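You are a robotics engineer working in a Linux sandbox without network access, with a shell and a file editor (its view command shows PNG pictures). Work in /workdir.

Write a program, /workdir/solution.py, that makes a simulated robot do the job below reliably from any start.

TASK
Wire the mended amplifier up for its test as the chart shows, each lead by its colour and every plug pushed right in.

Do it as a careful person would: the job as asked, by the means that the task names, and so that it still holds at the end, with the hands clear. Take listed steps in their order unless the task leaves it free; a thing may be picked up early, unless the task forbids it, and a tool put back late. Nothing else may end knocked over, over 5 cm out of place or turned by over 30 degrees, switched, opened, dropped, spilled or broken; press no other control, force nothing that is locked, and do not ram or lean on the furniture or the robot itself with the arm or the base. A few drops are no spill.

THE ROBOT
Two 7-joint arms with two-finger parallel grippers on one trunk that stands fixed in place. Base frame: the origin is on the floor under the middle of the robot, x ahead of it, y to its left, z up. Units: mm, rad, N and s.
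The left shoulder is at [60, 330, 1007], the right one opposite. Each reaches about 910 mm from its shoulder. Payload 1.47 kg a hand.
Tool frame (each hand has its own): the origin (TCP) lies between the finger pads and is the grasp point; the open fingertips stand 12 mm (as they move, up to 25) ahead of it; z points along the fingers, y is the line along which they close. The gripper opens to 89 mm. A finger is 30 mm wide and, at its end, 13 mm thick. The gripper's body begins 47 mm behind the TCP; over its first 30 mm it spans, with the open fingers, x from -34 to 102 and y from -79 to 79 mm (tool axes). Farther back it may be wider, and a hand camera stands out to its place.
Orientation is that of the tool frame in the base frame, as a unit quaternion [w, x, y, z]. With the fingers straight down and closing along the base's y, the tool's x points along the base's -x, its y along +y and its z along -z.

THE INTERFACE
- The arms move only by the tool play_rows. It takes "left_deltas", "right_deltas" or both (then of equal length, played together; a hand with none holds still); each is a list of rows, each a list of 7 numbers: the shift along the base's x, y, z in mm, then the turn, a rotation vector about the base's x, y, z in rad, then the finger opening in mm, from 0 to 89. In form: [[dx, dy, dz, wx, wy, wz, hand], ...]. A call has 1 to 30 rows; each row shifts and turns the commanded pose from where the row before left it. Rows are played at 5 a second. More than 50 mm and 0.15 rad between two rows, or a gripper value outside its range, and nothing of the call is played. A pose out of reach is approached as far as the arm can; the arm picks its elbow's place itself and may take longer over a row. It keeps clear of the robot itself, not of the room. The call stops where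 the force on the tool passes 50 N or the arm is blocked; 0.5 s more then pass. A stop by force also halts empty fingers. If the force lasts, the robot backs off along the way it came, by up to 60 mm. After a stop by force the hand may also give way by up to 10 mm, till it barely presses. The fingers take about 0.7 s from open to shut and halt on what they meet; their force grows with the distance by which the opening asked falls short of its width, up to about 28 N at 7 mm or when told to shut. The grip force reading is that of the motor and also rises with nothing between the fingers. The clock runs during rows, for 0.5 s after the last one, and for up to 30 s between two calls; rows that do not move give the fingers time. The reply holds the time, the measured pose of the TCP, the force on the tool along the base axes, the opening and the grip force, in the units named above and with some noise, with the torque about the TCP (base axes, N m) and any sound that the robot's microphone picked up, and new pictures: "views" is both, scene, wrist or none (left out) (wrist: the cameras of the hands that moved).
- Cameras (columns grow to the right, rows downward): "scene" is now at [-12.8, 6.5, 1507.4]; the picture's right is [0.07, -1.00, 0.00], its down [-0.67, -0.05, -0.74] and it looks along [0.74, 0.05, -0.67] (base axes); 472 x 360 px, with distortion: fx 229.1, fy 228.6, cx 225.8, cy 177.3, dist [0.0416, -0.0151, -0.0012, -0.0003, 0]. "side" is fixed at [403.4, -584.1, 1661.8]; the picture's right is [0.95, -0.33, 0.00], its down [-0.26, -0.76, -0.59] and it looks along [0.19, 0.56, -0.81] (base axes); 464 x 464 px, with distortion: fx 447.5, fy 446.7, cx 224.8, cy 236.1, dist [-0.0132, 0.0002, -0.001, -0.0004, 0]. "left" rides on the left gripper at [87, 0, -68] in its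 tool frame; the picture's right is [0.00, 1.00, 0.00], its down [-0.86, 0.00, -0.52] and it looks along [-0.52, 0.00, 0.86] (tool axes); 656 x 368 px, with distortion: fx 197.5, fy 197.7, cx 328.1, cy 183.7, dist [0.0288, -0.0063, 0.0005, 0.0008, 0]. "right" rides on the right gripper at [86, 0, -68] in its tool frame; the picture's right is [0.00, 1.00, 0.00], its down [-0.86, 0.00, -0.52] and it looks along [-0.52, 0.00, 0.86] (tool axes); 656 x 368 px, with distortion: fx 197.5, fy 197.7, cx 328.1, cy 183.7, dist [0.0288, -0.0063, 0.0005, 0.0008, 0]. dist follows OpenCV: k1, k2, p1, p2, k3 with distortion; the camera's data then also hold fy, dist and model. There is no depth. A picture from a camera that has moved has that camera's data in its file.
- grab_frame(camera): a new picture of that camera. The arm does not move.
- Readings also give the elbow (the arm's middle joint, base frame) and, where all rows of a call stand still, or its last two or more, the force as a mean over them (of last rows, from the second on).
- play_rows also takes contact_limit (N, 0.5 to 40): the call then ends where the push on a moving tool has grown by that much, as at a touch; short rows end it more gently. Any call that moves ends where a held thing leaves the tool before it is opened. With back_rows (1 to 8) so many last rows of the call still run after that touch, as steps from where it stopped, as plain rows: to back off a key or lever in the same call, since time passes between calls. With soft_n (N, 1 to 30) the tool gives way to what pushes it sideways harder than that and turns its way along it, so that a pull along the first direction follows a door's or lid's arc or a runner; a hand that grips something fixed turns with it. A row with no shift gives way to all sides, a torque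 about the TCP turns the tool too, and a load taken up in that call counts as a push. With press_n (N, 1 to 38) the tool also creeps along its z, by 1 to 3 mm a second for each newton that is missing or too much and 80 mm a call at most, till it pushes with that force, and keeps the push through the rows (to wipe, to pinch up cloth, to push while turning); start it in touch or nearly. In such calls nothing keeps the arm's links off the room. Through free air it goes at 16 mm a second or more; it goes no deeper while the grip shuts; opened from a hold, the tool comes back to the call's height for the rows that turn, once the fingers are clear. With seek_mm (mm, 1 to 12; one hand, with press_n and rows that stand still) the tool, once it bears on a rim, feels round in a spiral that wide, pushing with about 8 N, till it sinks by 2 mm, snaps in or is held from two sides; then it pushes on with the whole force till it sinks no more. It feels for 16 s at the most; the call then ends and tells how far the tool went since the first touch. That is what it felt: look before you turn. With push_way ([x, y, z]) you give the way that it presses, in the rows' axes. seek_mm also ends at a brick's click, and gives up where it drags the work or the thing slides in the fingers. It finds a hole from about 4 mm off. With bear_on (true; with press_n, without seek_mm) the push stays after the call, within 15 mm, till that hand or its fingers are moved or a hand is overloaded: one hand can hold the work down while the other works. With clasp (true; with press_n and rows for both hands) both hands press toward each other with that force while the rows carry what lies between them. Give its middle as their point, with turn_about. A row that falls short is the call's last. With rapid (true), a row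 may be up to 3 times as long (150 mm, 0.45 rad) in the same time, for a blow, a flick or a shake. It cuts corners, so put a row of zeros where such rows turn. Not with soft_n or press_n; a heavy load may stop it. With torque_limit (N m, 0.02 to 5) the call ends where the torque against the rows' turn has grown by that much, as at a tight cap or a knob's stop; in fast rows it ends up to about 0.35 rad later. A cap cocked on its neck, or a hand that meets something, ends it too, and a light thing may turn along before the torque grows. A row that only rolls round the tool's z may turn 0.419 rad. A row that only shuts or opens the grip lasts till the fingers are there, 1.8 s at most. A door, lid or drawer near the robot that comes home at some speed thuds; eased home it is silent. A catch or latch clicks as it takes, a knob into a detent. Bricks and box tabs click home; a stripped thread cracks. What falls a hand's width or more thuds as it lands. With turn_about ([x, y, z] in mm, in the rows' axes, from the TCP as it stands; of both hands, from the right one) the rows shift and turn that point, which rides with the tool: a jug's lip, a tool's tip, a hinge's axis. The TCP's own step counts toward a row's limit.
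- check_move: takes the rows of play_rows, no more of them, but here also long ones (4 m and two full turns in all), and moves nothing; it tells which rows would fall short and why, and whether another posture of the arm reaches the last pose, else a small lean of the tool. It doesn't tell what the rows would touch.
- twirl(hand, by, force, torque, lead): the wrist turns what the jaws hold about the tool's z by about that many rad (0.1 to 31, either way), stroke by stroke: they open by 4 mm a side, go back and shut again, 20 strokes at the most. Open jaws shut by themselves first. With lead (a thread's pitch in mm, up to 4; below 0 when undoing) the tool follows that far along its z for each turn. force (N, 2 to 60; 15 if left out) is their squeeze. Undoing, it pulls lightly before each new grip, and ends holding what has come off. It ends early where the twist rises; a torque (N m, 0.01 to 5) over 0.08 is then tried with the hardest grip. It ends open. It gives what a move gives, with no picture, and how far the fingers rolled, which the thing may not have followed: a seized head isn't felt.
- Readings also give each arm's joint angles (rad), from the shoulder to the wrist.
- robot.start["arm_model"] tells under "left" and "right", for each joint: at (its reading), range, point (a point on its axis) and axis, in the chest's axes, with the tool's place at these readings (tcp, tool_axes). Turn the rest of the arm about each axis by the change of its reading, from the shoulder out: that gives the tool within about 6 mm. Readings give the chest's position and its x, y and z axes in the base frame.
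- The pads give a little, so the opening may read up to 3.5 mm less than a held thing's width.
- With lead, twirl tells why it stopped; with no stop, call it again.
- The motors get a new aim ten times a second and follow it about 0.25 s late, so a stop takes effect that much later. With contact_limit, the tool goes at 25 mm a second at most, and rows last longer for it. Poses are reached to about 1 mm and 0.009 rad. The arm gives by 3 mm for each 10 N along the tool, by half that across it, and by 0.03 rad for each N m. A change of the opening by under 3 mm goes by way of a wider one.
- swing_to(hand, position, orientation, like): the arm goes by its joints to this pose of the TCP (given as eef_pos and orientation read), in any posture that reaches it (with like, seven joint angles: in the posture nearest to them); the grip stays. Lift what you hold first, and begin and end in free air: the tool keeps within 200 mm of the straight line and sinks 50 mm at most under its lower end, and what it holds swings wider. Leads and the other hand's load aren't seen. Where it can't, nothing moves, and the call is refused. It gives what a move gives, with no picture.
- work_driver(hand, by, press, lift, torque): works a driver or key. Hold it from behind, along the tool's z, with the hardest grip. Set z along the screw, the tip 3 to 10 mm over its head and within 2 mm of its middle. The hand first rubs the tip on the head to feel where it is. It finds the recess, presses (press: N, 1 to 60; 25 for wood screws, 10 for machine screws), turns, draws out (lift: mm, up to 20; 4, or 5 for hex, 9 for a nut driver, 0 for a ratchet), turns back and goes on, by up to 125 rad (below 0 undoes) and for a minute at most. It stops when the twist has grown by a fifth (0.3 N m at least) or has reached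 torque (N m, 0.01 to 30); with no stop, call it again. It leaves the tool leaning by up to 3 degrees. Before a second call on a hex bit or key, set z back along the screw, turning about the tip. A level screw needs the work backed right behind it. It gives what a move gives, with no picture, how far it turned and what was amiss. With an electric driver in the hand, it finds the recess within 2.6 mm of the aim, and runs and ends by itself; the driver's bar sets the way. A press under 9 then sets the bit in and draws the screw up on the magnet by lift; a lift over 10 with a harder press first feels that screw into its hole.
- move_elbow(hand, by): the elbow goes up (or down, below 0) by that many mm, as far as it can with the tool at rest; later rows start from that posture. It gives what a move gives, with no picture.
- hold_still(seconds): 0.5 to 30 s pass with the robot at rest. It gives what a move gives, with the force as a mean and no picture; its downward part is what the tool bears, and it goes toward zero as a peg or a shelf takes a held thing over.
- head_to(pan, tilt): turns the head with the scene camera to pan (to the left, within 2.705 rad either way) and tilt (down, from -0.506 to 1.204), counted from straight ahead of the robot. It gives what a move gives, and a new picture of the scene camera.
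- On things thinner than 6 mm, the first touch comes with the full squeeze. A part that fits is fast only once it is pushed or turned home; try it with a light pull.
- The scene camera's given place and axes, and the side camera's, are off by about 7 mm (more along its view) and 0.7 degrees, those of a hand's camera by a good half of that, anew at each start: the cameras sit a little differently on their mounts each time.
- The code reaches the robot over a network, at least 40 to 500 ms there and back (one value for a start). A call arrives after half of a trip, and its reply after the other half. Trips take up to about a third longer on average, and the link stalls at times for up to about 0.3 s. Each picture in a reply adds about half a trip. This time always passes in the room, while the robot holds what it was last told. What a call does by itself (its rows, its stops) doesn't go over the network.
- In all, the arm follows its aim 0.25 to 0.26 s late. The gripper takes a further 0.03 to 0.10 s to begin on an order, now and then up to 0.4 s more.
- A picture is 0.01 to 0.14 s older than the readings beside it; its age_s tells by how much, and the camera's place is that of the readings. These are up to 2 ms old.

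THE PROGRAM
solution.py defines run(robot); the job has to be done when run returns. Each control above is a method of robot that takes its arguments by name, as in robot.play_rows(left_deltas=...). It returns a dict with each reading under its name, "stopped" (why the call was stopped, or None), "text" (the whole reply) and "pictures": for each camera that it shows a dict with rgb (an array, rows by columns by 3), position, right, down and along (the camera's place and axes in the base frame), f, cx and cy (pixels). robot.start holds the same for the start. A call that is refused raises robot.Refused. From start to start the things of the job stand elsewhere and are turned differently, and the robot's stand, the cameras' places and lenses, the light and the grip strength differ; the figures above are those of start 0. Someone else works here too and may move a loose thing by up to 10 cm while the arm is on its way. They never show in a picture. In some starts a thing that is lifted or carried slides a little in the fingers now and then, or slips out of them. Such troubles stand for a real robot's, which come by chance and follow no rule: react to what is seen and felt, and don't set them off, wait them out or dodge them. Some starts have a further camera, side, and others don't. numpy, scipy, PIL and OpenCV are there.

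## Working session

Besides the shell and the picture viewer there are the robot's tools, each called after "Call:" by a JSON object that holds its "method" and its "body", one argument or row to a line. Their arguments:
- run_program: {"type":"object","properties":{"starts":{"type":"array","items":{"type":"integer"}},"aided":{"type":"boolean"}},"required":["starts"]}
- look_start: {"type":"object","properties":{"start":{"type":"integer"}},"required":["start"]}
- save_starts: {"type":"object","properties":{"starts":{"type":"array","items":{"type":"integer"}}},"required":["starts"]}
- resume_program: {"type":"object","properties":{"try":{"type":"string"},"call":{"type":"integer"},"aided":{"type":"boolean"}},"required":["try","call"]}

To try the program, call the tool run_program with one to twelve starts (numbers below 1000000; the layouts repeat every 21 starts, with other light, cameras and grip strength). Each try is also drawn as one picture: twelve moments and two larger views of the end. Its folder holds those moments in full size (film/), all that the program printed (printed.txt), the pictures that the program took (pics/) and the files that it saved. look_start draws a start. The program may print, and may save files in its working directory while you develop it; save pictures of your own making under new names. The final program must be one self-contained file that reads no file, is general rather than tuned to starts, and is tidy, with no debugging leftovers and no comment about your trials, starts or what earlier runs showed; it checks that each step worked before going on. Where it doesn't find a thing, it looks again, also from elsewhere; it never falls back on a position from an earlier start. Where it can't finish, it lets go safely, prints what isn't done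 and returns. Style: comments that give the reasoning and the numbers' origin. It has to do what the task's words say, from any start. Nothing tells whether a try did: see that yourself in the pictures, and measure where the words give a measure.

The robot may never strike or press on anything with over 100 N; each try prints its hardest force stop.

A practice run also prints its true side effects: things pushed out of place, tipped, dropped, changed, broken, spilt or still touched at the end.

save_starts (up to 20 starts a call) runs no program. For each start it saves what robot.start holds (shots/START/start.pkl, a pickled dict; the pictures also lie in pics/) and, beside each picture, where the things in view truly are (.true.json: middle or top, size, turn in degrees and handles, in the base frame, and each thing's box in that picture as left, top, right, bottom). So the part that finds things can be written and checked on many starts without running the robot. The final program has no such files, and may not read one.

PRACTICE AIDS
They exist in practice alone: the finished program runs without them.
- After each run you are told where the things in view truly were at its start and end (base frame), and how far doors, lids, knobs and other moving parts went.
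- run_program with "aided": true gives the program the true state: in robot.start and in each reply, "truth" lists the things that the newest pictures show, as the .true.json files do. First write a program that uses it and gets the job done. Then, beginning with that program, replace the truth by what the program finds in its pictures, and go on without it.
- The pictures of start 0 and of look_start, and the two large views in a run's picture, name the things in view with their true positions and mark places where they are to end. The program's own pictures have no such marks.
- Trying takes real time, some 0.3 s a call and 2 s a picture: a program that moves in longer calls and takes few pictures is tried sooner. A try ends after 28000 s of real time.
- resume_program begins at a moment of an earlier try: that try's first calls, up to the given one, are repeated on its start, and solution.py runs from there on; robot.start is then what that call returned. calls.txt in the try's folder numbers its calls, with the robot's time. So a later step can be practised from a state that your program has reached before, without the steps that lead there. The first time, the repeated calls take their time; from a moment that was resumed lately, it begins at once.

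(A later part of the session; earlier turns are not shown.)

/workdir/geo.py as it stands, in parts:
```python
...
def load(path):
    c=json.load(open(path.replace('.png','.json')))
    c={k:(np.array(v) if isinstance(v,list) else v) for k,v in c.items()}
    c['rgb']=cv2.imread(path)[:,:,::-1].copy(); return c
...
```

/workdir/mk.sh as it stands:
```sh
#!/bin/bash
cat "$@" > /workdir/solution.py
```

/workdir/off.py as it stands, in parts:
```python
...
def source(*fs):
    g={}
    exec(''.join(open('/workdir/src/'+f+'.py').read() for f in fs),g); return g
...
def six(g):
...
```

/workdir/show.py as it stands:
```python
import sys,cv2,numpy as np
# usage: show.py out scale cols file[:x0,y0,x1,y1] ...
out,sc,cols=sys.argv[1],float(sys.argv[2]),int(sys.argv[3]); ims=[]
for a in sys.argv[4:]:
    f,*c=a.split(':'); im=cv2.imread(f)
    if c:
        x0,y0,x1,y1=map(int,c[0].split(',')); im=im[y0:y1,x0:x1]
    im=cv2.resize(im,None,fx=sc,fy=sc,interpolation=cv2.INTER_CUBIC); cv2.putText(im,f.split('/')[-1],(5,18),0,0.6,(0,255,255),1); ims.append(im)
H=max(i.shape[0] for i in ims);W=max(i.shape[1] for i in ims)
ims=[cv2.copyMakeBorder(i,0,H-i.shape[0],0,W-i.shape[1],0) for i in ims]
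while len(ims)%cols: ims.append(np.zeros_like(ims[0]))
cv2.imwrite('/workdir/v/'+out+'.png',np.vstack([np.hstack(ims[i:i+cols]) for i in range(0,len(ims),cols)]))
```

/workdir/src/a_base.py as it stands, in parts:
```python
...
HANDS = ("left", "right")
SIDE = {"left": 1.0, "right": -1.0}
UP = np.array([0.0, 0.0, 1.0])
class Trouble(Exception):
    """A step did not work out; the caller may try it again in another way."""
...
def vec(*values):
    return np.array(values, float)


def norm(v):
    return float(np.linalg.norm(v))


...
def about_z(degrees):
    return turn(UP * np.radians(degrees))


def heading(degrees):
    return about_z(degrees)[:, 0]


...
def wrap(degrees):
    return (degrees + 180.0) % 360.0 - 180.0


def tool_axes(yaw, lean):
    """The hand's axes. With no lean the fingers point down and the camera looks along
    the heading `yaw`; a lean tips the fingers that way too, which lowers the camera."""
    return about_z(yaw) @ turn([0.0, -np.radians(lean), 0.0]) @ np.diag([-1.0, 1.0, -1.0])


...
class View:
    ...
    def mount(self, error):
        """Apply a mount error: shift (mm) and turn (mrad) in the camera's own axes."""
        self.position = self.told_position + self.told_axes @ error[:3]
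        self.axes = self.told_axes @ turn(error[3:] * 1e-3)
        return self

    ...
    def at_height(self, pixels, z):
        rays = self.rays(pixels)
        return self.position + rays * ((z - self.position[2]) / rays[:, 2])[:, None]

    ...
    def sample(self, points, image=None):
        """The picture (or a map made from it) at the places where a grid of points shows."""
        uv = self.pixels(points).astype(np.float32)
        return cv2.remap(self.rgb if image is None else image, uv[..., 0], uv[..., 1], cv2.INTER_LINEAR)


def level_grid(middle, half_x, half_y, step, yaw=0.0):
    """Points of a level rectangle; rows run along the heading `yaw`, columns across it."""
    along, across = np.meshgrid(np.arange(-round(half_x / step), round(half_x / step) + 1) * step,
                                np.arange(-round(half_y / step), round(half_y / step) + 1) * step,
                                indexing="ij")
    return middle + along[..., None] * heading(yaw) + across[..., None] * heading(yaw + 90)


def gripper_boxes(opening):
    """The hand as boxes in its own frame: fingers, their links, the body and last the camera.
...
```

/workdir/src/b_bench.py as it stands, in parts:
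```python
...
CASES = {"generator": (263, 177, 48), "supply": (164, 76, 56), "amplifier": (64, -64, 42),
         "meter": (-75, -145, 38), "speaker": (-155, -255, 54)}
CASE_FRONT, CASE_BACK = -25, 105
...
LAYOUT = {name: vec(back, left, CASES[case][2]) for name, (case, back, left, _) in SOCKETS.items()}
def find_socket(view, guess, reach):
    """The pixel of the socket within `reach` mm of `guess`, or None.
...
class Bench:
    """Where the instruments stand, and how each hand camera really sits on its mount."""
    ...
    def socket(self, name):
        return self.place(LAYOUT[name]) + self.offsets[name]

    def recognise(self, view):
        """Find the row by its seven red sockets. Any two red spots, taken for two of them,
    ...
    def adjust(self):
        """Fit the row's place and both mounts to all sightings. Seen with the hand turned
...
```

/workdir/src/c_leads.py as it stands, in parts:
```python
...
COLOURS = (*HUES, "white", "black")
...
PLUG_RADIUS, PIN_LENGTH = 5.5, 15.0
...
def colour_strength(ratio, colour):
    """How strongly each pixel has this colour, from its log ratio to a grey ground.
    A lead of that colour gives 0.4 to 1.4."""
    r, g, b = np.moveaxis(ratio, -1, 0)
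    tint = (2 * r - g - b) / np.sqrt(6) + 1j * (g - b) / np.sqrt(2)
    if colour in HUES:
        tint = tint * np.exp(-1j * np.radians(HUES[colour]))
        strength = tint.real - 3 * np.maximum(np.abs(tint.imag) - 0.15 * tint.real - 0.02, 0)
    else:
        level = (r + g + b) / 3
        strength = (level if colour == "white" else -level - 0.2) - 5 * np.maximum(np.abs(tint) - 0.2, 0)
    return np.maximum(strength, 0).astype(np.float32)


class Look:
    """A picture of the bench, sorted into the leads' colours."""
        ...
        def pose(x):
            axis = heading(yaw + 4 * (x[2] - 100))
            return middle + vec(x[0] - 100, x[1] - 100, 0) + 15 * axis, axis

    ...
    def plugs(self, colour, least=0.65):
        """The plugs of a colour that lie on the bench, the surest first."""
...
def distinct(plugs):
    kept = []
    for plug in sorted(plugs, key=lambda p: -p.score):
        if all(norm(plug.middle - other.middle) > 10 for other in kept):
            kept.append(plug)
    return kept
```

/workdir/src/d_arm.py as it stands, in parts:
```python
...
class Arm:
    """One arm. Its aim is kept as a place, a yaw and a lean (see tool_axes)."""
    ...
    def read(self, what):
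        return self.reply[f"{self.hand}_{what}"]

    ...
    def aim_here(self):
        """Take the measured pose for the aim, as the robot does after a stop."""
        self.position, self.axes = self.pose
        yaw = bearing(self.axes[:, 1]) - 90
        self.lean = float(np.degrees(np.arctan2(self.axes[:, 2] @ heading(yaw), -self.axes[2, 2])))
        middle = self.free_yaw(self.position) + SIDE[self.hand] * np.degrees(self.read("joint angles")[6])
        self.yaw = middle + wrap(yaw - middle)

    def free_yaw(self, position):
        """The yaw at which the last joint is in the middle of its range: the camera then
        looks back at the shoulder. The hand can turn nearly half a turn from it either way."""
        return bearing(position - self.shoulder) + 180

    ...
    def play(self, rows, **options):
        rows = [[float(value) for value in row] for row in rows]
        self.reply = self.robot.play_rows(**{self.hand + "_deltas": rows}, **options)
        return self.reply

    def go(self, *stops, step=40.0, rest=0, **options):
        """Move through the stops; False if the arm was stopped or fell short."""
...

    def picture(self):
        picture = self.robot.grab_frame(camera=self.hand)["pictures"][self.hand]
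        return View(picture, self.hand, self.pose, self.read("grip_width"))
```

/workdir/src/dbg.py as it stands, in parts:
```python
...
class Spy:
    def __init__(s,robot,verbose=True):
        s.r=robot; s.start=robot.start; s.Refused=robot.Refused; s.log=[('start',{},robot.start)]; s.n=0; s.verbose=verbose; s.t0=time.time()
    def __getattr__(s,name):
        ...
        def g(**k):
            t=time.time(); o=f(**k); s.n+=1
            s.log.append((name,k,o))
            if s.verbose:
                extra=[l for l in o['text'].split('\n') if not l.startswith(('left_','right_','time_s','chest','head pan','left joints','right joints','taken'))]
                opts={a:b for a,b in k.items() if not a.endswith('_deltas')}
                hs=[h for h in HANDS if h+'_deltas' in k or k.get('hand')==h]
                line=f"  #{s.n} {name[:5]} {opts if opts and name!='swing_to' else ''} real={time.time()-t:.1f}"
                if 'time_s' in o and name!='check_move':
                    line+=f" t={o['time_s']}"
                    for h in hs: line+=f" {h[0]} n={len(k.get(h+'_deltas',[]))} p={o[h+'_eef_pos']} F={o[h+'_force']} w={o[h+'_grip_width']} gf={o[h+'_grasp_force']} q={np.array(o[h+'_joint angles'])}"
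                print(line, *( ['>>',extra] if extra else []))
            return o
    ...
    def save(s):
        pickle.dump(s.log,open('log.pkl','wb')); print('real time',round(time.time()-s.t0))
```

View /workdir/v/a.png

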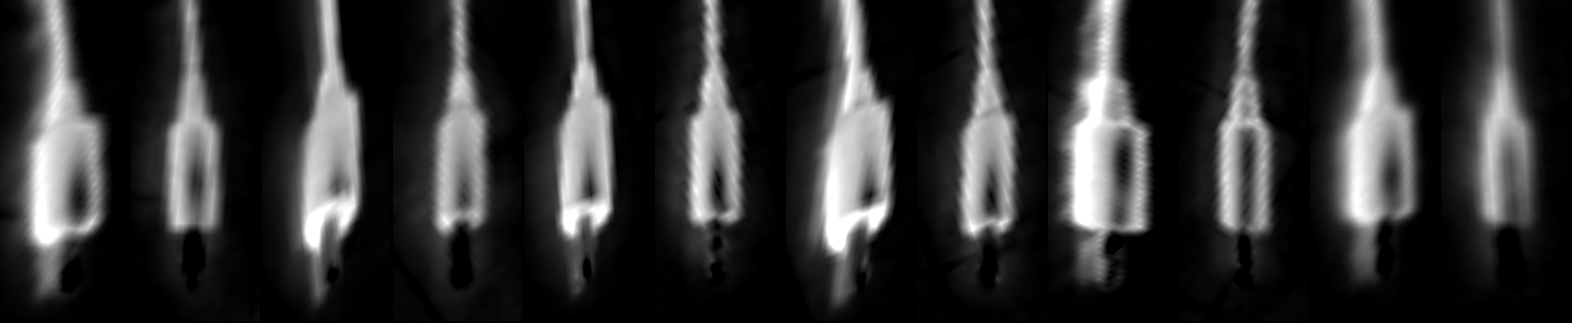

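```bash
cd /workdir && python3 - <<'E'
s=open('/workdir/src/c_leads.py').read()
s=s.replace('''        strength = (level if colour == "white" else -level - 0.2) - 5 * np.maximum(np.abs(tint) - 0.2, 0)
    return np.maximum(strength, 0).astype(np.float32)''','''        strength = np.minimum(level if colour == "white" else -level - 0.15, 0.6)
        strength -= 5 * np.maximum(np.abs(tint) - 0.2, 0)
    # Closing fills the gleam that runs down a plug's back.
    return cv2.morphologyEx(np.maximum(strength, 0).astype(np.float32), cv2.MORPH_CLOSE,
                            cv2.getStructuringElement(cv2.MORPH_ELLIPSE, (5, 5)))''')
open('/workdir/src/c_leads.py','w').write(s)
E
cat > t4.py <<'E'
from off import *
import time,collections
g=source('a_base','b_bench','c_leads'); globals().update({k:v for k,v in g.items() if not k.startswith('__')})
D=six(g); good=collections.defaultdict(list); bad=collections.defaultdict(list); err=collections.defaultdict(list)
for s,(b,vs,tr) in D.items():
    Ls=[Look(v,b) for i,v in enumerate(vs) if i%4!=3]
    for c in COLOURS:
        ps=[p for L in Ls for p in L.plugs(c,0.5)]
        T=[(np.array(t['centre'])+5*heading(t['yaw']-90),t['yaw']-90) for t in tr if t['name']==c+' plug']
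        if not T: T=[(p.shoulder,p.yaw) for p in distinct(ps)[:2]]
        best=[0,0]
        for p in ps:
            k=min(range(len(T)),key=lambda k:norm((T[k][0]-p.shoulder)[:2])); d=(p.shoulder-T[k][0])[:2]
            if norm(d)<8 and abs(wrap(p.yaw-T[k][1]))<20:
                best[k]=max(best[k],p.score)
                if p.score>0.8: err[c].append(norm(d))
            else: bad[c].append(p.score)
        good[c]+=best
for c in COLOURS: print(c,'best',np.sort(good[c])[:4],'false',np.sort(bad[c])[::-1][:4],'err',np.percentile(err[c],[50,90,100]),len(err[c]))
E
time python3 t4.py
```

```text
red best [0.97 0.97 0.97 0.98] false [0.7  0.68 0.67 0.66] err [1.18 2.54 3.29] 39
yellow best [0.95 0.96 0.96 0.97] false [0.74 0.69 0.69 0.68] err [1.2  1.95 2.85] 44
green best [0.95 0.96 0.97 0.97] false [] err [1.08 1.9  5.07] 23
blue best [0.96 0.97 0.97 0.97] false [0.73 0.69 0.66 0.66] err [0.91 2.3  6.22] 45
purple best [0.95 0.97 0.97 0.97] false [0.73 0.63 0.61 0.6 ] err [0.46 1.49 3.18] 26
white best [0.89 0.92 0.93 0.95] false [0.77 0.75 0.74 0.72] err [0.   4.1  6.85] 23
black best [0.89 0.9  0.92 0.93] false [0.82 0.74 0.73 0.72] err [2.28 3.13 4.4 ] 18
real	1m10.145s
user	1m6.662s
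sys	0m4.066s
```

```bash
cd /workdir && python3 - <<'E'
s=open('/workdir/src/d_arm.py').read()
s=s.replace('''    def picture(self):''','''    def reach_left(self, position, axes):
        """How much farther the arm could stretch at this pose. Upper arm and forearm span
        645 mm; the wrist is 247 mm behind the TCP and 76 mm to one side of the tool's axis."""
        span = position - 247 * axes[:, 2] - self.shoulder
        along = span @ axes[:, 2]
        return 645 - np.hypot(along, np.sqrt(max(span @ span - along ** 2, 0)) - 76)

    def swing(self, place, yaw, lean):
        """Go there by the joints, which also brings the arm back to an easy posture."""
        x, y, z, w = Rotation.from_matrix(tool_axes(yaw, lean)).as_quat()
        roll = -SIDE[self.hand] * np.radians(wrap(self.free_yaw(place) - yaw))
        try:
            self.reply = self.robot.swing_to(
                hand=self.hand, position=[float(v) for v in place], orientation=[w, x, y, z],
                like=[0.6, 0.1, -0.5, 1.9, 0.1, 1.1, float(-roll)])
        except self.robot.Refused as refusal:
            print("refused", refusal)
            return self.go((place, yaw, lean))
        self.aim_here()
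        return not self.reply["stopped"]

    def set_grip(self, opening):
        self.grip = opening
        self.play([[0, 0, 0, 0, 0, 0, opening]] * 2)
        return self.read("grip_width")

    def picture(self):''')
open('/workdir/src/d_arm.py','w').write(s)
E
cat > src/e_job.py <<'E'


# ---------------------------------------------------------------- the job

CHART = {"red": ("amplifier V+", "supply +12 V"), "blue": ("amplifier SPK+", "meter A"),
         "black": ("amplifier GND", "supply 0 V"), "yellow": ("amplifier IN", "generator OUT"),
         "green": ("amplifier COM", "generator COM"), "purple": ("amplifier SPK-", "speaker -"),
         "white": ("meter COM", "speaker +")}
LEAN = 10.0
TRAVEL = 180.0
CAMERA = vec(87, 0, -68)


def grip_pose(plug, lean):
    axes = tool_axes(plug.yaw, lean)
    foot = plug.shoulder - 18 * plug.axis + UP * (15 * abs(np.sin(np.radians(lean))) - PLUG_RADIUS)
    return foot - 25 * axes[:, 2], axes


class Job:
    def __init__(self, robot):
        self.robot, self.bench = robot, Bench()
        self.arms = {hand: Arm(robot, hand) for hand in HANDS}
        self.filled, self.places, self.busy = {}, {}, set(HANDS)
        self.grid = self.litter = None

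    def park(self, arm):
        place = vec(350, 460 * SIDE[arm.hand], 1060)
        arm.grip = 89.0
        if arm.position[2] < 1000:
            arm.go((vec(*arm.position[:2], 1000), None, None))
        arm.swing(place, arm.free_yaw(place), 0)
        self.busy.discard(arm.hand)

    def use(self, hand):
        for other in self.busy - {hand}:
            self.park(self.arms[other])
        self.busy.add(hand)
        return self.arms[hand]

    def hand_for(self, place):
        return "left" if place[1] > 0 else "right"

    def travel(self, arm, place, yaw, lean, rest=0):
        z = max(self.bench.top + TRAVEL, place[2])
        stops = [(vec(*arm.position[:2], z), None, None)] if arm.position[2] < self.bench.top + TRAVEL - 5 else []
        stops += [(vec(*place[:2], z), yaw, lean)] + [(place, None, None)] * bool(z > place[2])
        if not arm.go(*stops, rest=rest):
            raise Trouble("the arm did not get there")

    def note(self, look):
        sight = (look.view.sample(self.grid, look.open) > 0.99) & (np.linalg.norm(self.grid - look.view.position, axis=-1) < 400)
        for colour in COLOURS:
            self.litter[colour][sight] = look.view.sample(self.grid, colour_strength(look.ratio, colour))[sight] > 0.35

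    def look_at(self, place, hand=None):
        arm = self.use(hand or self.hand_for(place))
        yaw = self.bench.yaw + 180
        arm.grip = 89.0
        self.travel(arm, vec(*place[:2], self.bench.top + 275) - tool_axes(yaw, -20) @ CAMERA, yaw, -20, rest=2)
        look = Look(arm.picture(), self.bench)
        self.note(look)
        return look

    def survey(self):
        bench, views = self.bench, []
        for hand in HANDS:
            arm, side = self.use(hand), SIDE[hand]
            arm.go((vec(580, 100 * side, 940), 0, 0), rest=2)
            views.append(arm.picture())
            if bench.origin is None and not bench.recognise(views[-1]):
                raise Trouble("no instruments")
            bench.sight(views[-1], 14), bench.adjust()
            for local, yaw, lean in (((-20, 390 * side, 190), 180, -20), ((-70, 110 * side, 140), 180, -25),
                                     ((-110, 60 * side, 140), 180, -75)):
                arm.go((bench.place(local), bench.yaw + yaw, lean), rest=2)
                views.append(arm.picture())
                bench.sight(views[-1], 14), bench.adjust()
        self.park(arm)
        self.grid = level_grid(bench.place((10, 10, 2)), 176, 584, 2.0, bench.yaw)
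        self.litter = {colour: np.zeros(self.grid.shape[:2], bool) for colour in COLOURS}
        looks = [Look(view, bench) for i, view in enumerate(views) if i % 4 != 3]
        for look in looks:
            self.note(look)
        for colour in COLOURS:
            plugs = distinct(plug for look in looks for plug in look.plugs(colour))
            self.places[colour] = plugs[0].middle
            print(colour, [(p.middle, round(p.yaw), round(p.score, 2)) for p in plugs[:3]])
        print("bench", bench.origin, bench.yaw)

    def clutter(self, middle, yaw, half_x, half_y, but=None):
        local = (self.grid - middle) @ about_z(yaw)
        inside = (np.abs(local[..., 0]) < half_x) & (np.abs(local[..., 1]) < half_y)
        return 4.0 * sum((self.litter[c] & inside).sum() for c in COLOURS if c != but)

    def clearance(self, position, axes, opening):
        points = np.concatenate([np.stack(np.meshgrid(*[np.linspace(a, b, 5) for a, b in zip(low, high)]), -1).reshape(-1, 3)
                                 for low, high in gripper_boxes(opening)])
        local = self.bench.local(position + points @ axes.T)
        boxes = [((CASE_FRONT, right, -10), (CASE_BACK, left, height)) for left, right, height in CASES.values()]
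        boxes += [(LAYOUT[name] - (6, 6, 0), LAYOUT[name] + (6, 6, 40)) for name in self.filled]
        return min(np.linalg.norm(np.maximum(np.maximum(np.array(low) - local, local - high), 0), axis=-1).min()
                   for low, high in boxes)

    def pick(self, arm, plug, colour, lean):
        for _ in range(3):
            position, axes = grip_pose(plug, lean)
            arm.grip = 22.0
            hover = position + 65 * UP
            if norm(arm.position - hover) < 40:
                arm.go((hover, plug.yaw, lean), rest=2)
            else:
                self.travel(arm, hover, plug.yaw, lean, rest=2)
            near = [p for p in Look(arm.picture(), self.bench).plugs(colour, 0.72) if norm(p.middle - plug.middle) < 25]
            if not near:
                raise Trouble("the plug is not where it was seen")
            moved, turned = norm(near[0].shoulder - plug.shoulder), abs(wrap(near[0].yaw - plug.yaw))
            print(f"   hover: moved {near[0].shoulder - plug.shoulder} turned {turned:.0f} score {near[0].score:.2f}")
            plug = near[0]
            if moved < 8 and turned < 12:
                break
        position, axes = grip_pose(plug, lean)
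        arm.go((position + 7 * UP, plug.yaw, lean), step=15, rest=1)
        arm.go((position - 4 * UP, None, None), step=1.5, contact_limit=3)
        tip = arm.pose[0][2] - position[2]
        width = arm.set_grip(0.0)
        at, axes = arm.pose
        shoulder = axes.T @ (plug.shoulder + UP * (min(tip, 1.0) - 0.2) - at)
        shoulder[1] = 0
        print(f"   grip: touch {tip:.1f} width {width} shoulder {shoulder}")
        if not 10 < width < 13:
            arm.set_grip(22.0)
            arm.go((arm.position + 65 * UP, None, None))
            raise Trouble("no plug in the fingers")
        return shoulder

    def carry(self, arm, *stops, step=25.0, rest=0):
        if not arm.go(*stops, step=step, rest=rest) or arm.read("grip_width") < 9:
            raise Trouble("carry: " + str(arm.reply["stopped"]))

    def lay_spot(self, colour, first, second):
        def cost(spot):
            side = np.sign(spot[1] - LAYOUT[first][1])
            place = self.bench.place(spot)
            return (self.clutter(place, self.bench.yaw, 35, 55, colour) + abs(spot[0] + 100) +
                    abs(abs(spot[1] - LAYOUT[first][1]) - 190) + 60 * (side != np.sign(LAYOUT[second][1] - LAYOUT[first][1])))
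        spots = [vec(x, LAYOUT[first][1] + y, 0) for x in range(-120, -75, 10) for y in (*range(-210, -100, 20), *range(110, 220, 20))]
        return min(spots, key=cost)

    def insert(self, arm, shoulder, name):
        bench = self.bench
        yaw, lean = bench.yaw + 180, LEAN - 90
        axes = tool_axes(yaw, lean)
        seat = lambda: bench.socket(name) - axes @ shoulder
        self.carry(arm, (seat() + 75 * UP - 30 * heading(bench.yaw), yaw, lean), rest=2)
        view = arm.picture().mount(bench.mounts[arm.hand])
        pixel = find_socket(view, bench.socket(name), 8)
        print("   socket", None if pixel is None else view.at_height(pixel, bench.socket(name)[2])[0] - bench.socket(name))
        self.carry(arm, (seat() + 60 * UP, None, None), (seat() + 23 * UP, None, None), step=15, rest=2)
        off = seat() + 23 * UP - arm.pose[0]
        arm.go((arm.position + vec(off[0], off[1], -18), None, None), step=1.5, contact_limit=5)
        left = arm.pose[0][2] - seat()[2]
        print(f"   entry: off {off} left {left:.1f} F {arm.read('force')} {arm.reply['stopped']}")
        if left > 11.5:
            arm.play([[0, 0, 0, 0, 0, 0, 0]] * 2, press_n=16, seek_mm=6, push_way=[0, 0, -1])
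            arm.aim_here()
            print("   seek:", arm.reply["text"].split("\n")[0], arm.pose[0] - seat())
        arm.go((vec(*arm.position[:2], seat()[2] - 18), None, None), step=2, contact_limit=16)
        left = arm.pose[0][2] - seat()[2]
        snap = "snap" in arm.reply["text"]
        print(f"   push: left {left:.1f} snap {snap} F {arm.read('force')}")
        if left > 6:
            raise Trouble("the plug did not go in")
        arm.go((vec(*arm.position[:2], arm.pose[0][2] + 0.5), None, None), rest=2)
        print("   rest F", arm.read("force"))
        arm.set_grip(18.0)
        arm.go((arm.position + 8 * UP - 45 * heading(bench.yaw), None, None), step=12, rest=2)
        arm.picture()
        arm.go((arm.position + 30 * UP - 110 * heading(bench.yaw), None, None), step=25, rest=2)
        arm.picture()

    def choose(self, plugs, colour, socket):
        options = []
        for plug in plugs:
            position, axes = grip_pose(plug, LEAN)
            for arm in self.arms.values():
                across = -SIDE[arm.hand] * self.bench.socket(socket)[1]
                reach = min(arm.reach_left(position, axes), arm.reach_left(position + 150 * UP, axes) + 10)
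                room = self.clearance(position, axes, 22)
                if reach > 10 and across < 150 and room > 3:
                    options.append((self.clutter(plug.middle, plug.yaw, 25, 26, colour) + across / 3 + max(0, 60 - reach) +
                                    3 * max(0, 20 - room), arm.hand, plug))
        if not options:
            raise Trouble("no plug within reach")
        return min(options, key=lambda o: o[0])[1:]

    def wire(self, colour):
        bench = self.bench
        first, second = CHART[colour]
        plugs = self.look_at(self.places[colour]).plugs(colour, 0.8)
        print(colour, [(bench.local(p.middle), round(p.yaw), round(p.score, 2)) for p in plugs])
        hand, plug = self.choose(plugs, colour, first)
        arm = self.use(hand)
        shoulder = self.pick(arm, plug, colour, LEAN)
        spot = self.lay_spot(colour, first, second)
        side = np.sign(spot[1] - LAYOUT[first][1])
        here = bench.local(arm.position)
        print("   lay at", spot)
        hang = vec(-45, 0, 0)
        self.carry(arm, (arm.position + 110 * UP, None, None),
                   (bench.place((min(here[0], -60), here[1], 260)), bench.yaw + 180, -15),
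                   (bench.place((-110, here[1], 400)), None, -35),
                   (bench.place(spot + hang + 400 * UP), None, None), rest=3)
        arm.picture()
        self.carry(arm, (bench.place(spot + hang + 350 * UP), None, None),
                   (bench.place(spot + hang + (0, -side * 90, 240)), None, None),
                   (bench.place((spot[0] + hang[0] + 20, LAYOUT[first][1], 165)), None, -45), rest=2)
        arm.picture()
        self.insert(arm, shoulder, first)
        self.filled[first] = colour
        self.park(arm)
        plugs = self.look_at(bench.place(spot)).plugs(colour, 0.8)
        print(colour, "second", [(bench.local(p.middle), round(p.yaw), round(p.score, 2)) for p in plugs])
        hand, plug = self.choose(plugs, colour, second)
        arm = self.use(hand)
        shoulder = self.pick(arm, plug, colour, LEAN)
        here, goal = bench.local(arm.position), LAYOUT[second]
        self.carry(arm, (bench.place((here[0] + 10, here[1] * 0.8 + 0.2 * LAYOUT[first][1], 110)), None, None),
                   (bench.place((-70, goal[1], 190)), bench.yaw + 180, 0),
                   (bench.place((40, goal[1], 190)), None, -50),
                   (bench.place((90, goal[1], 150)), None, -60))
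        self.insert(arm, shoulder, second)
        self.filled[second] = colour
        self.park(arm)
E
cat > e5.py <<'E'
def run(robot):
    robot=Spy(robot,log='calls.log'); job=Job(robot)
    try:
        job.survey()
        for c in list(CHART)[:3]:
            job.wire(c)
        job.look_at(job.bench.place((20,0,0)))
    except Trouble as t:
        print('TROUBLE',t)
    finally:
        robot.save()
E
python3 - <<'E'
s=open('/workdir/src/dbg.py').read()
s=s.replace("def __init__(s,robot,verbose=True):","def __init__(s,robot,verbose=True,log='calls.log'):\n        s.f=open(log,'w')")
s=s.replace("print(line, *( ['>>',extra] if extra else []))","print(line, *( ['>>',extra] if extra else []),file=s.f,flush=True)")
s+='''
import builtins
_out=open('notes.txt','w')
def print(*a,**k):
    if 'file' in k: return builtins.print(*a,**k)
    builtins.print(*a,file=_out,flush=True)
'''
open('/workdir/src/dbg.py','w').write(s)
E
./mk.sh src/a_base.py src/b_bench.py src/c_leads.py src/d_arm.py src/e_job.py src/dbg.py e5.py; python3 -m py_compile solution.py
```

```text
(no output)
```

Call:
{"method": "run_program", "body": {
  "starts": [2],
  "aided": true
}}

```text
start 2: the program ran to its end; ended at 129 s after 48 calls; force stops 0; side effects: none; picture: runs/007_start2/film.png
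truly, at the start (base frame, mm): red test lead middle [552.0, -85.0, 745.0]; red plug middle [602.0, 13.0, 748.0], turned 167.0 degrees; red plug middle [551.0, 25.0, 748.0], turned 167.0 degrees; black test lead middle [749.0, -503.0, 745.0]; black plug middle [675.0, -420.0, 748.0], turned -125.0 degrees; black plug middle [646.0, -463.0, 748.0], turned -125.0 degrees; yellow test lead middle [583.0, -289.0, 745.0]; yellow plug middle [610.0, -182.0, 748.0], turned 179.0 degrees; yellow plug middle [559.0, -182.0, 748.0], turned 179.0 degrees; green test lead middle [757.0, 326.0, 745.0]; green plug middle [649.0, 353.0, 748.0], turned -91.0 degrees; green plug middle [649.0, 301.0, 748.0], turned -91.0 degrees; blue test lead middle [584.0, 226.0, 745.0]; blue plug middle [548.0, 122.0, 748.0], turned -6.0 degrees; blue plug middle [599.0, 117.0, 748.0], turned -6.0 degrees; white test lead middle [718.0, 445.0, 745.0]
truly, at the end (base frame, mm): red test lead middle [695.0, 4.0, 794.0]; red plug middle [590.0, -104.0, 749.0], turned 153.0 degrees; red plug middle [715.0, 55.0, 790.0], turned -90.0 degrees; black test lead middle [749.0, -503.0, 745.0]; black plug middle [675.0, -420.0, 748.0], turned -125.0 degrees; black plug middle [646.0, -463.0, 748.0], turned -125.0 degrees; yellow test lead middle [583.0, -289.0, 745.0]; yellow plug middle [610.0, -182.0, 748.0], turned 179.0 degrees; yellow plug middle [559.0, -182.0, 748.0], turned 179.0 degrees; green test lead middle [757.0, 326.0, 745.0]; green plug middle [649.0, 353.0, 748.0], turned -91.0 degrees; green plug middle [649.0, 301.0, 748.0], turned -91.0 degrees; blue test lead middle [584.0, 226.0, 745.0]; blue plug middle [548.0, 122.0, 748.0], turned -6.0 degrees; blue plug middle [599.0, 117.0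, 748.0], turned -6.0 degrees; white test lead middle [718.0, 445.0, 745.0]
  return _methods._mean(a, axis=axis, dtype=dtype,
  ret = ret.dtype.type(ret / rcount)
```

```bash
cd /workdir; cat runs/007_start2/notes.txt; python3 show.py a 1 2 $(ls runs/007_start2/pics/*.png | grep -E "left|right" | tail -10)
```

```text
red [(array([598.6,   5.1, 747.5]), 78, np.float64(0.98)), (array([549.7,  15. , 747.5]), 77, np.float64(0.97))]
yellow [(array([ 610. , -191.7,  747.5]), 90, np.float64(0.98)), (array([ 557.4, -192. ,  747.5]), 89, np.float64(0.97)), (array([ 609. , -258.2,  747.5]), 90, np.float64(0.69))]
green [(array([660.4, 352.5, 747.5]), 178, np.float64(0.98)), (array([657.2, 301.2, 747.5]), 180, np.float64(0.96))]
blue [(array([547. , 130.2, 747.5]), -96, np.float64(0.98)), (array([599. , 125.5, 747.5]), -96, np.float64(0.98))]
purple [(array([ 716.5, -329.8,  747.5]), -167, np.float64(0.97)), (array([ 707.8, -277.4,  747.5]), -168, np.float64(0.92))]
white [(array([614.6, 430.6, 747.5]), 174, np.float64(0.96)), (array([620.1, 482.6, 747.5]), 174, np.float64(0.95)), (array([505.3, -77. , 747.5]), -89, np.float64(0.67))]
black [(array([ 653.4, -468.3,  747.5]), 145, np.float64(0.94)), (array([ 682.5, -425.3,  747.5]), 145, np.float64(0.93)), (array([699.9, 278.6, 747.5]), 1, np.float64(0.65))]
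bench [669.    9.7 742. ] 0.024744978330013725
red [(array([-71.2,  -5.6,   5.5]), 77, np.float64(0.97)), (array([-122. ,    6.4,    5.5]), 77, np.float64(0.97))]
   hover: moved [1.5 1.6 0. ] turned 0 score 0.98
   grip: touch 0.4 width 11.7 shoulder [-17.5   0.   25.3]
   lay at [-100. -125.    0.]
   socket None
   entry: off [ 0.5  0.3 -0.2] left 5.3 F [1.6, 0.4, 3.3] None
   push: left -1.4 snap True F [0.3, 0.9, 1.6]
   rest F [5.8, -1.4, -0.5]
red second [(array([ -76.2, -104.4,    5.5]), -112, np.float64(0.97))]
TROUBLE no plug within reach
real time 172
```

View /workdir/v/a.png

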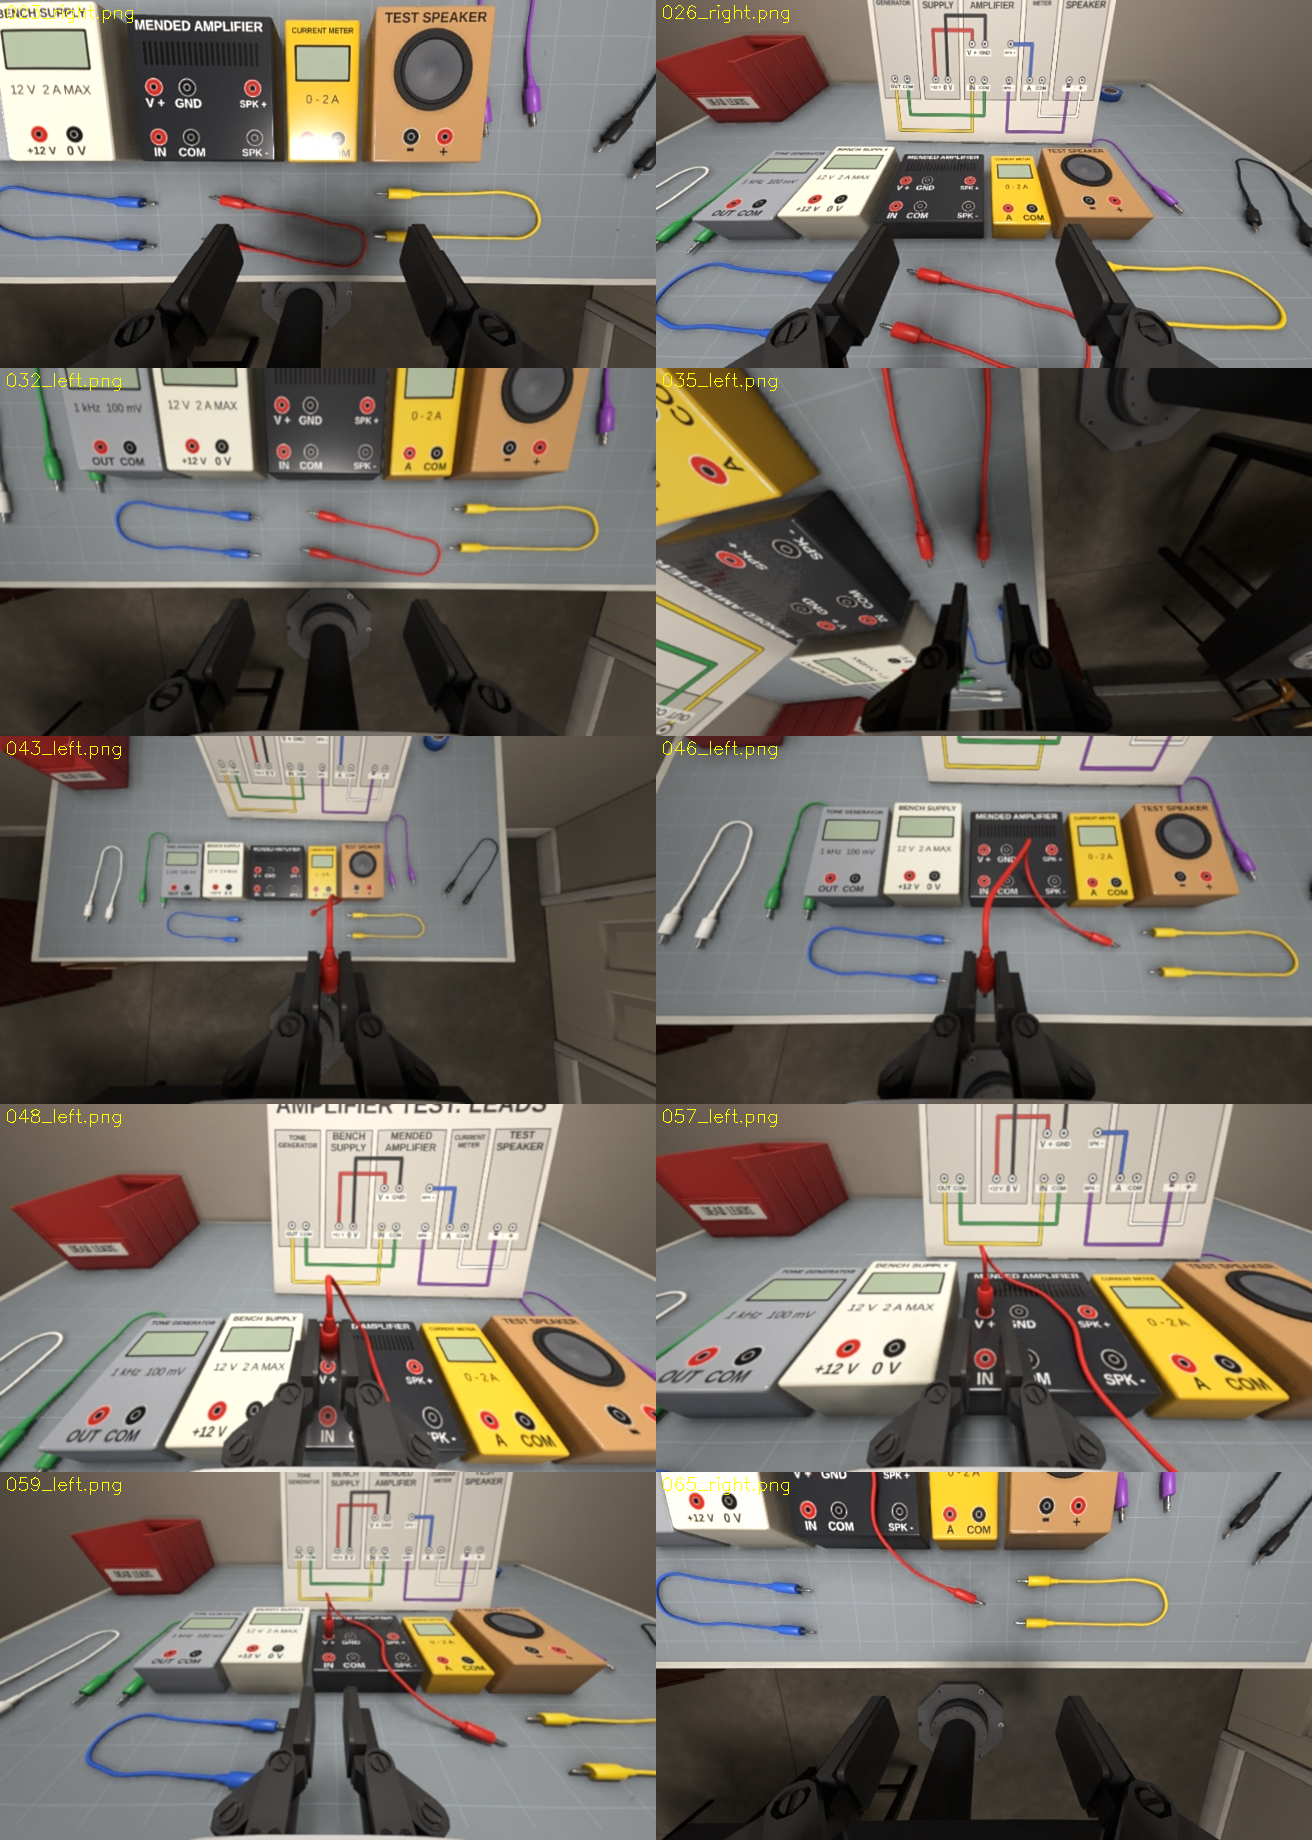

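```bash
cd /workdir && sed -n '24,70p' runs/007_start2/calls.log | grep -v grab_ | cut -c1-235
```

```text
  #24 play_  real=3.9 t=79.8 l n=19 p=[545.6, 8.8, 834.1] F=[0.2, 0.6, -0.5] w=22.0 gf=0.0 q=[ 0.2  0.6  0.5  1.6 -0.5  1.1 -0.8]
  #26 play_  real=2.2 t=83.5 l n=5 p=[547.5, 10.4, 776.3] F=[-0.8, 0.3, 0.1] w=22.0 gf=0.1 q=[ 0.3  0.7  0.5  1.6 -0.6  1.  -0.8]
  #27 play_ {'contact_limit': 3} real=1.6 t=85.7 l n=8 p=[547.2, 11.2, 769.6] F=[0.5, 0.1, -0.5] w=22.0 gf=0.2 q=[ 0.3  0.7  0.5  1.6 -0.6  1.  -0.8] >> ["stopped in row 7 (left hand): the force on the tool changed by as much as was as
  #28 play_  real=2.1 t=87.0 l n=2 p=[547.2, 11.2, 769.6] F=[0.0, 1.1, 0.4] w=11.7 gf=28.0 q=[ 0.3  0.7  0.5  1.6 -0.6  1.  -0.8]
  #29 play_  real=13.5 t=94.1 l n=30 p=[529.4, -95.0, 1141.4] F=[-0.4, -0.8, 0.2] w=11.7 gf=28.1 q=[ 0.5  0.2  0.4  1.4 -0.6  1.1  1.1]
  #30 play_  real=3.1 t=95.7 l n=4 p=[524.4, -115.1, 1141.1] F=[0.6, 0.8, -0.6] w=11.7 gf=28.1 q=[ 0.6  0.3  0.4  1.4 -0.7  1.2  1.1]
  #32 play_  real=6.7 t=99.8 l n=15 p=[543.7, 53.9, 906.2] F=[0.3, -0.4, 0.2] w=11.7 gf=27.9 q=[ 0.4  0.1  0.2  2.3 -1.4  0.4  1.8]
  #34 play_  real=4.3 t=102.4 l n=7 p=[662.3, 53.9, 880.0] F=[-0.1, 0.2, -0.8] w=11.7 gf=28.5 q=[ 0.5  0.5  0.1  2.  -2.4  1.   2.7]
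  #36 play_  real=4.2 t=105.2 l n=8 p=[691.5, 54.6, 828.9] F=[-0.1, 0.8, -0.7] w=11.7 gf=28.2 q=[ 0.4  0.7  0.1  1.9 -2.5  1.   2.7]
  #37 play_ {'contact_limit': 5} real=5.8 t=108.5 l n=13 p=[693.5, 54.8, 811.0] F=[1.6, 0.4, 3.3] w=11.7 gf=28.0 q=[ 0.4  0.8  0.1  1.9 -2.5  1.   2.8]
  #38 play_ {'contact_limit': 16} real=6.1 t=111.4 l n=12 p=[693.1, 54.6, 804.3] F=[0.3, 0.9, 1.6] w=11.7 gf=27.9 q=[ 0.4  0.8  0.1  1.9 -2.5  1.1  2.8] >> ['heard: snap', "stopped in row 10 (left hand): the force on the tool changed b
  #39 play_  real=2.3 t=112.8 l n=3 p=[693.3, 54.6, 804.5] F=[5.8, -1.4, -0.5] w=11.7 gf=28.1 q=[ 0.4  0.8  0.1  1.9 -2.5  1.   2.8]
  #40 play_  real=2.3 t=115.0 l n=2 p=[693.3, 54.6, 804.4] F=[-0.2, -0.3, -0.6] w=17.5 gf=0.1 q=[ 0.4  0.8  0.1  1.9 -2.5  1.   2.8]
  #41 play_  real=2.1 t=117.0 l n=6 p=[647.1, 54.7, 812.8] F=[1.0, 0.5, 0.1] w=17.5 gf=0.1 q=[ 0.5  0.7  0.2  2.1 -2.5  1.1  2.8]
  #43 play_  real=1.7 t=119.5 l n=7 p=[537.7, 54.6, 842.6] F=[0.4, -0.1, -1.3] w=17.5 gf=0.0 q=[ 0.5  0.4  0.3  2.4 -2.3  1.2  2.8]
  #45 play_  real=1.3 t=121.4 l n=4 p=[537.0, 55.3, 999.6] F=[-0.6, 0.4, -0.1] w=88.3 gf=0.2 q=[ 0.5 -0.   0.3  2.4 -2.1  0.9  2.5]
  #46 swing  real=3.3 t=125.0 l n=0 p=[349.7, 460.4, 1060.2] F=[-0.3, 0.5, -0.5] w=88.3 gf=0.1 q=[-0.  -0.6 -0.3  2.3 -0.2  1.4  0.2]
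  #47 play_  real=2.4 t=128.3 r n=13 p=[510.5, -116.1, 922.9] F=[-0.9, 0.9, 0.1] w=88.9 gf=0.0 q=[ 0.2 -0.   0.2  2.3 -0.3  0.6  0.7]
```

```bash
cd /workdir && cat > kin.py <<'E'
import numpy as np,pickle
from scipy.spatial.transform import Rotation as Ro
st=pickle.load(open('/workdir/shots/0/start.pkl','rb')); M=st['arm_model']; CH=np.array([0,0,1007.])
def rot(a,t):
    K=np.array([[0,-a[2],a[1]],[a[2],0,-a[0]],[-a[1],a[0],0]]); return np.eye(3)+np.sin(t)*K+(1-np.cos(t))*K@K
MM={h:{k:np.array(v,float) for k,v in M[h].items()} for h in ('left','right')}
LO,HI=MM['left']['range'].T
def fk(h,q):
    m=MM[h]; R=np.eye(3); t=CH.copy(); P=[];A=[]
    for i in range(7):
        a=m['axis'][i]/np.linalg.norm(m['axis'][i]); p=m['point'][i]
        P.append(R@p+t);A.append(R@a)
        Q=rot(a,q[i]-m['at'][i]); t=t+R@(p-Q@p); R=R@Q
    p=R@m['tcp']+t; P=np.array(P);A=np.array(A)
    J=np.vstack([np.cross(A,p-P).T/1000,A.T])
    return p,R@m['tool_axes'].T,J,P
def track(h,q,p,R,w=np.ones(7),lam=1e-3,it=6,null=None):
    q=q.copy()
    for _ in range(it):
        p0,R0,J,_=fk(h,q); e=np.r_[(p-p0)/1000,Ro.from_matrix(R@R0.T).as_rotvec()]
        ww=w.copy()
        for k in range(3):
            Jw=J*ww; dq=ww*(Jw.T@np.linalg.solve(Jw@Jw.T+lam**2*np.eye(6),e))
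            bad=((q+dq<LO)|(q+dq>HI))&(ww>0)
            if not bad.any(): break
            ww[bad]=0
        dq*=min(1,0.3/max(np.abs(dq).max(),1e-9)); q=np.clip(q+dq,LO,HI)
    return q
E
cat > t6.py <<'E'
from kin import *
np.set_printoptions(precision=2,suppress=True,linewidth=200)
for run in ('007_start2','006_start4'):
  L=pickle.load(open(f'runs/{run}/log.pkl','rb')); prev=L[0][2]
  for name,k,o in L[1:]:
    if name=='play_rows' and not o['stopped']:
        for h in ('left','right'):
            if h+'_deltas' in k:
                q=np.array(prev[h+'_joint angles']); q0=q.copy(); p,R,_,_=fk(h,q)
                for r in k[h+'_deltas']:
                    for _ in range(2):
                        p=p+np.array(r[:3])/2; R=Ro.from_rotvec(np.array(r[3:6])/2).as_matrix()@R; q=track(h,q,p,R,it=3)
                q1=np.array(o[h+'_joint angles'])
                if np.abs(q1-q0).max()>0.8: print(h[0],q0,'->',q1,'err',q-q1)
    if 'left_joint angles' in o: prev=o
E
python3 t6.py
```

```text
l [ 0.84  0.39 -0.51  1.66  0.21  1.14 -2.86] -> [ 0.87  0.52 -1.14  1.91  0.78  0.77 -0.64] err [-0.01 -0.02  0.03  0.   -0.04 -0.01  0.02]
l [ 1.55  0.61 -1.19  2.11  0.8   0.49 -0.12] -> [ 1.32  0.77 -0.5   2.34  0.91 -0.98  0.14] err [ 0.01 -0.   -0.01  0.   -0.    0.01  0.  ]
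r [-0.01 -0.58 -0.3   2.28 -0.17  1.43  0.17] -> [ 0.55  0.35 -0.16  1.67  0.06  1.13 -2.76] err [ 0.05  0.01 -0.06 -0.    0.03  0.   -0.02]
r [ 0.55  0.35 -0.16  1.67  0.06  1.13 -2.76] -> [ 0.62  0.3  -0.77  1.97  0.42  0.63 -0.39] err [-0.04 -0.01  0.05  0.   -0.03 -0.    0.02]
r [ 1.21  0.37 -0.79  2.11  0.16  0.37  0.37] -> [ 1.89  1.22 -1.14  2.43  0.54 -0.53  0.92] err [ 0.01  0.   -0.01  0.01 -0.01  0.01  0.01]
l [-0.01 -0.58 -0.3   2.27 -0.17  1.43  0.17] -> [ 0.36  0.24  0.32  1.96 -0.45  0.71  0.96] err [ 0.02  0.   -0.02 -0.    0.01 -0.   -0.01]
l [ 0.36  0.24  0.32  1.96 -0.45  0.71  0.96] -> [ 0.23  0.63  0.52  1.63 -0.52  1.09 -0.85] err [-0.01  0.01  0.02 -0.01 -0.01  0.02  0.  ]
l [ 0.25  0.74  0.46  1.65 -0.58  0.97 -0.8 ] -> [ 0.53  0.25  0.42  1.44 -0.64  1.15  1.09] err [-0.02  0.    0.03 -0.   -0.    0.   -0.  ]
l [ 0.58  0.3   0.43  1.37 -0.67  1.19  1.12] -> [ 0.38  0.13  0.18  2.25 -1.44  0.41  1.83] err [-0.01 -0.    0.01  0.   -0.02  0.    0.02]
l [ 0.38  0.13  0.18  2.25 -1.44  0.41  1.83] -> [ 0.45  0.53  0.15  2.04 -2.42  0.97  2.7 ] err [ 0.01 -0.   -0.01 -0.    0.   -0.01  0.  ]
r [-0.01 -0.58 -0.3   2.27 -0.17  1.43  0.17] -> [ 0.25 -0.03  0.24  2.31 -0.29  0.57  0.71] err [ 0.02  0.   -0.02  0.   -0.   -0.    0.  ]
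l [ 0.92 -0.63 -0.5   2.13 -0.28  1.58 -2.64] -> [ 0.92  0.42 -0.6   1.67  0.26  1.13 -2.9 ] err [ 0.03  0.01 -0.04  0.    0.02  0.   -0.01]
l [ 0.46  0.58 -0.94  1.59  0.56  1.28 -2.16] -> [ 1.41  0.64 -1.24  2.14  0.95  0.6  -0.42] err [-0.01 -0.02  0.01  0.01 -0.02 -0.02  0.01]
l [ 1.41  0.64 -1.24  2.14  0.95  0.6  -0.42] -> [ 2.1   1.85 -1.26  2.36  3.05  0.35 -1.08] err [ 0.    0.03  0.   -0.   -0.02 -0.    0.04]
l [ 2.1   1.85 -1.26  2.36  3.05  0.35 -1.08] -> [ 1.7   0.75 -2.25  2.31  0.57  1.39 -0.53] err [ 0.02 -0.01 -0.    0.   -0.01 -0.01  0.02]
r [ 0.76 -0.67 -0.78  2.19 -0.45  1.47 -2.99] -> [ 1.06  0.47 -0.78  1.68  0.35  1.14 -2.95] err [-0.03 -0.01  0.03 -0.   -0.02 -0.    0.01]
r [ 1.06  0.47 -0.78  1.68  0.35  1.14 -2.95] -> [ 0.98  0.59 -1.08  1.65  0.63  1.26 -1.82] err [-0.   -0.02  0.02  0.02 -0.02 -0.02  0.01]
r [ 0.98  0.59 -1.08  1.65  0.63  1.26 -1.82] -> [ 1.57  0.97 -1.25  1.74  0.98  0.86  0.04] err [ 0.    0.01 -0.01  0.    0.01  0.01 -0.01]
r [ 1.57  0.97 -1.25  1.74  0.98  0.86  0.04] -> [ 2.05  1.73 -1.25  2.01  1.38 -0.05  0.47] err [-0.    0.01 -0.   -0.    0.01  0.01 -0.  ]
r [ 2.05  1.73 -1.25  2.01  1.38 -0.05  0.47] -> [ 2.04  0.55 -2.47  2.33  0.35  1.28 -0.33] err [ 0.    0.01  0.    0.    0.   -0.    0.01]
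```

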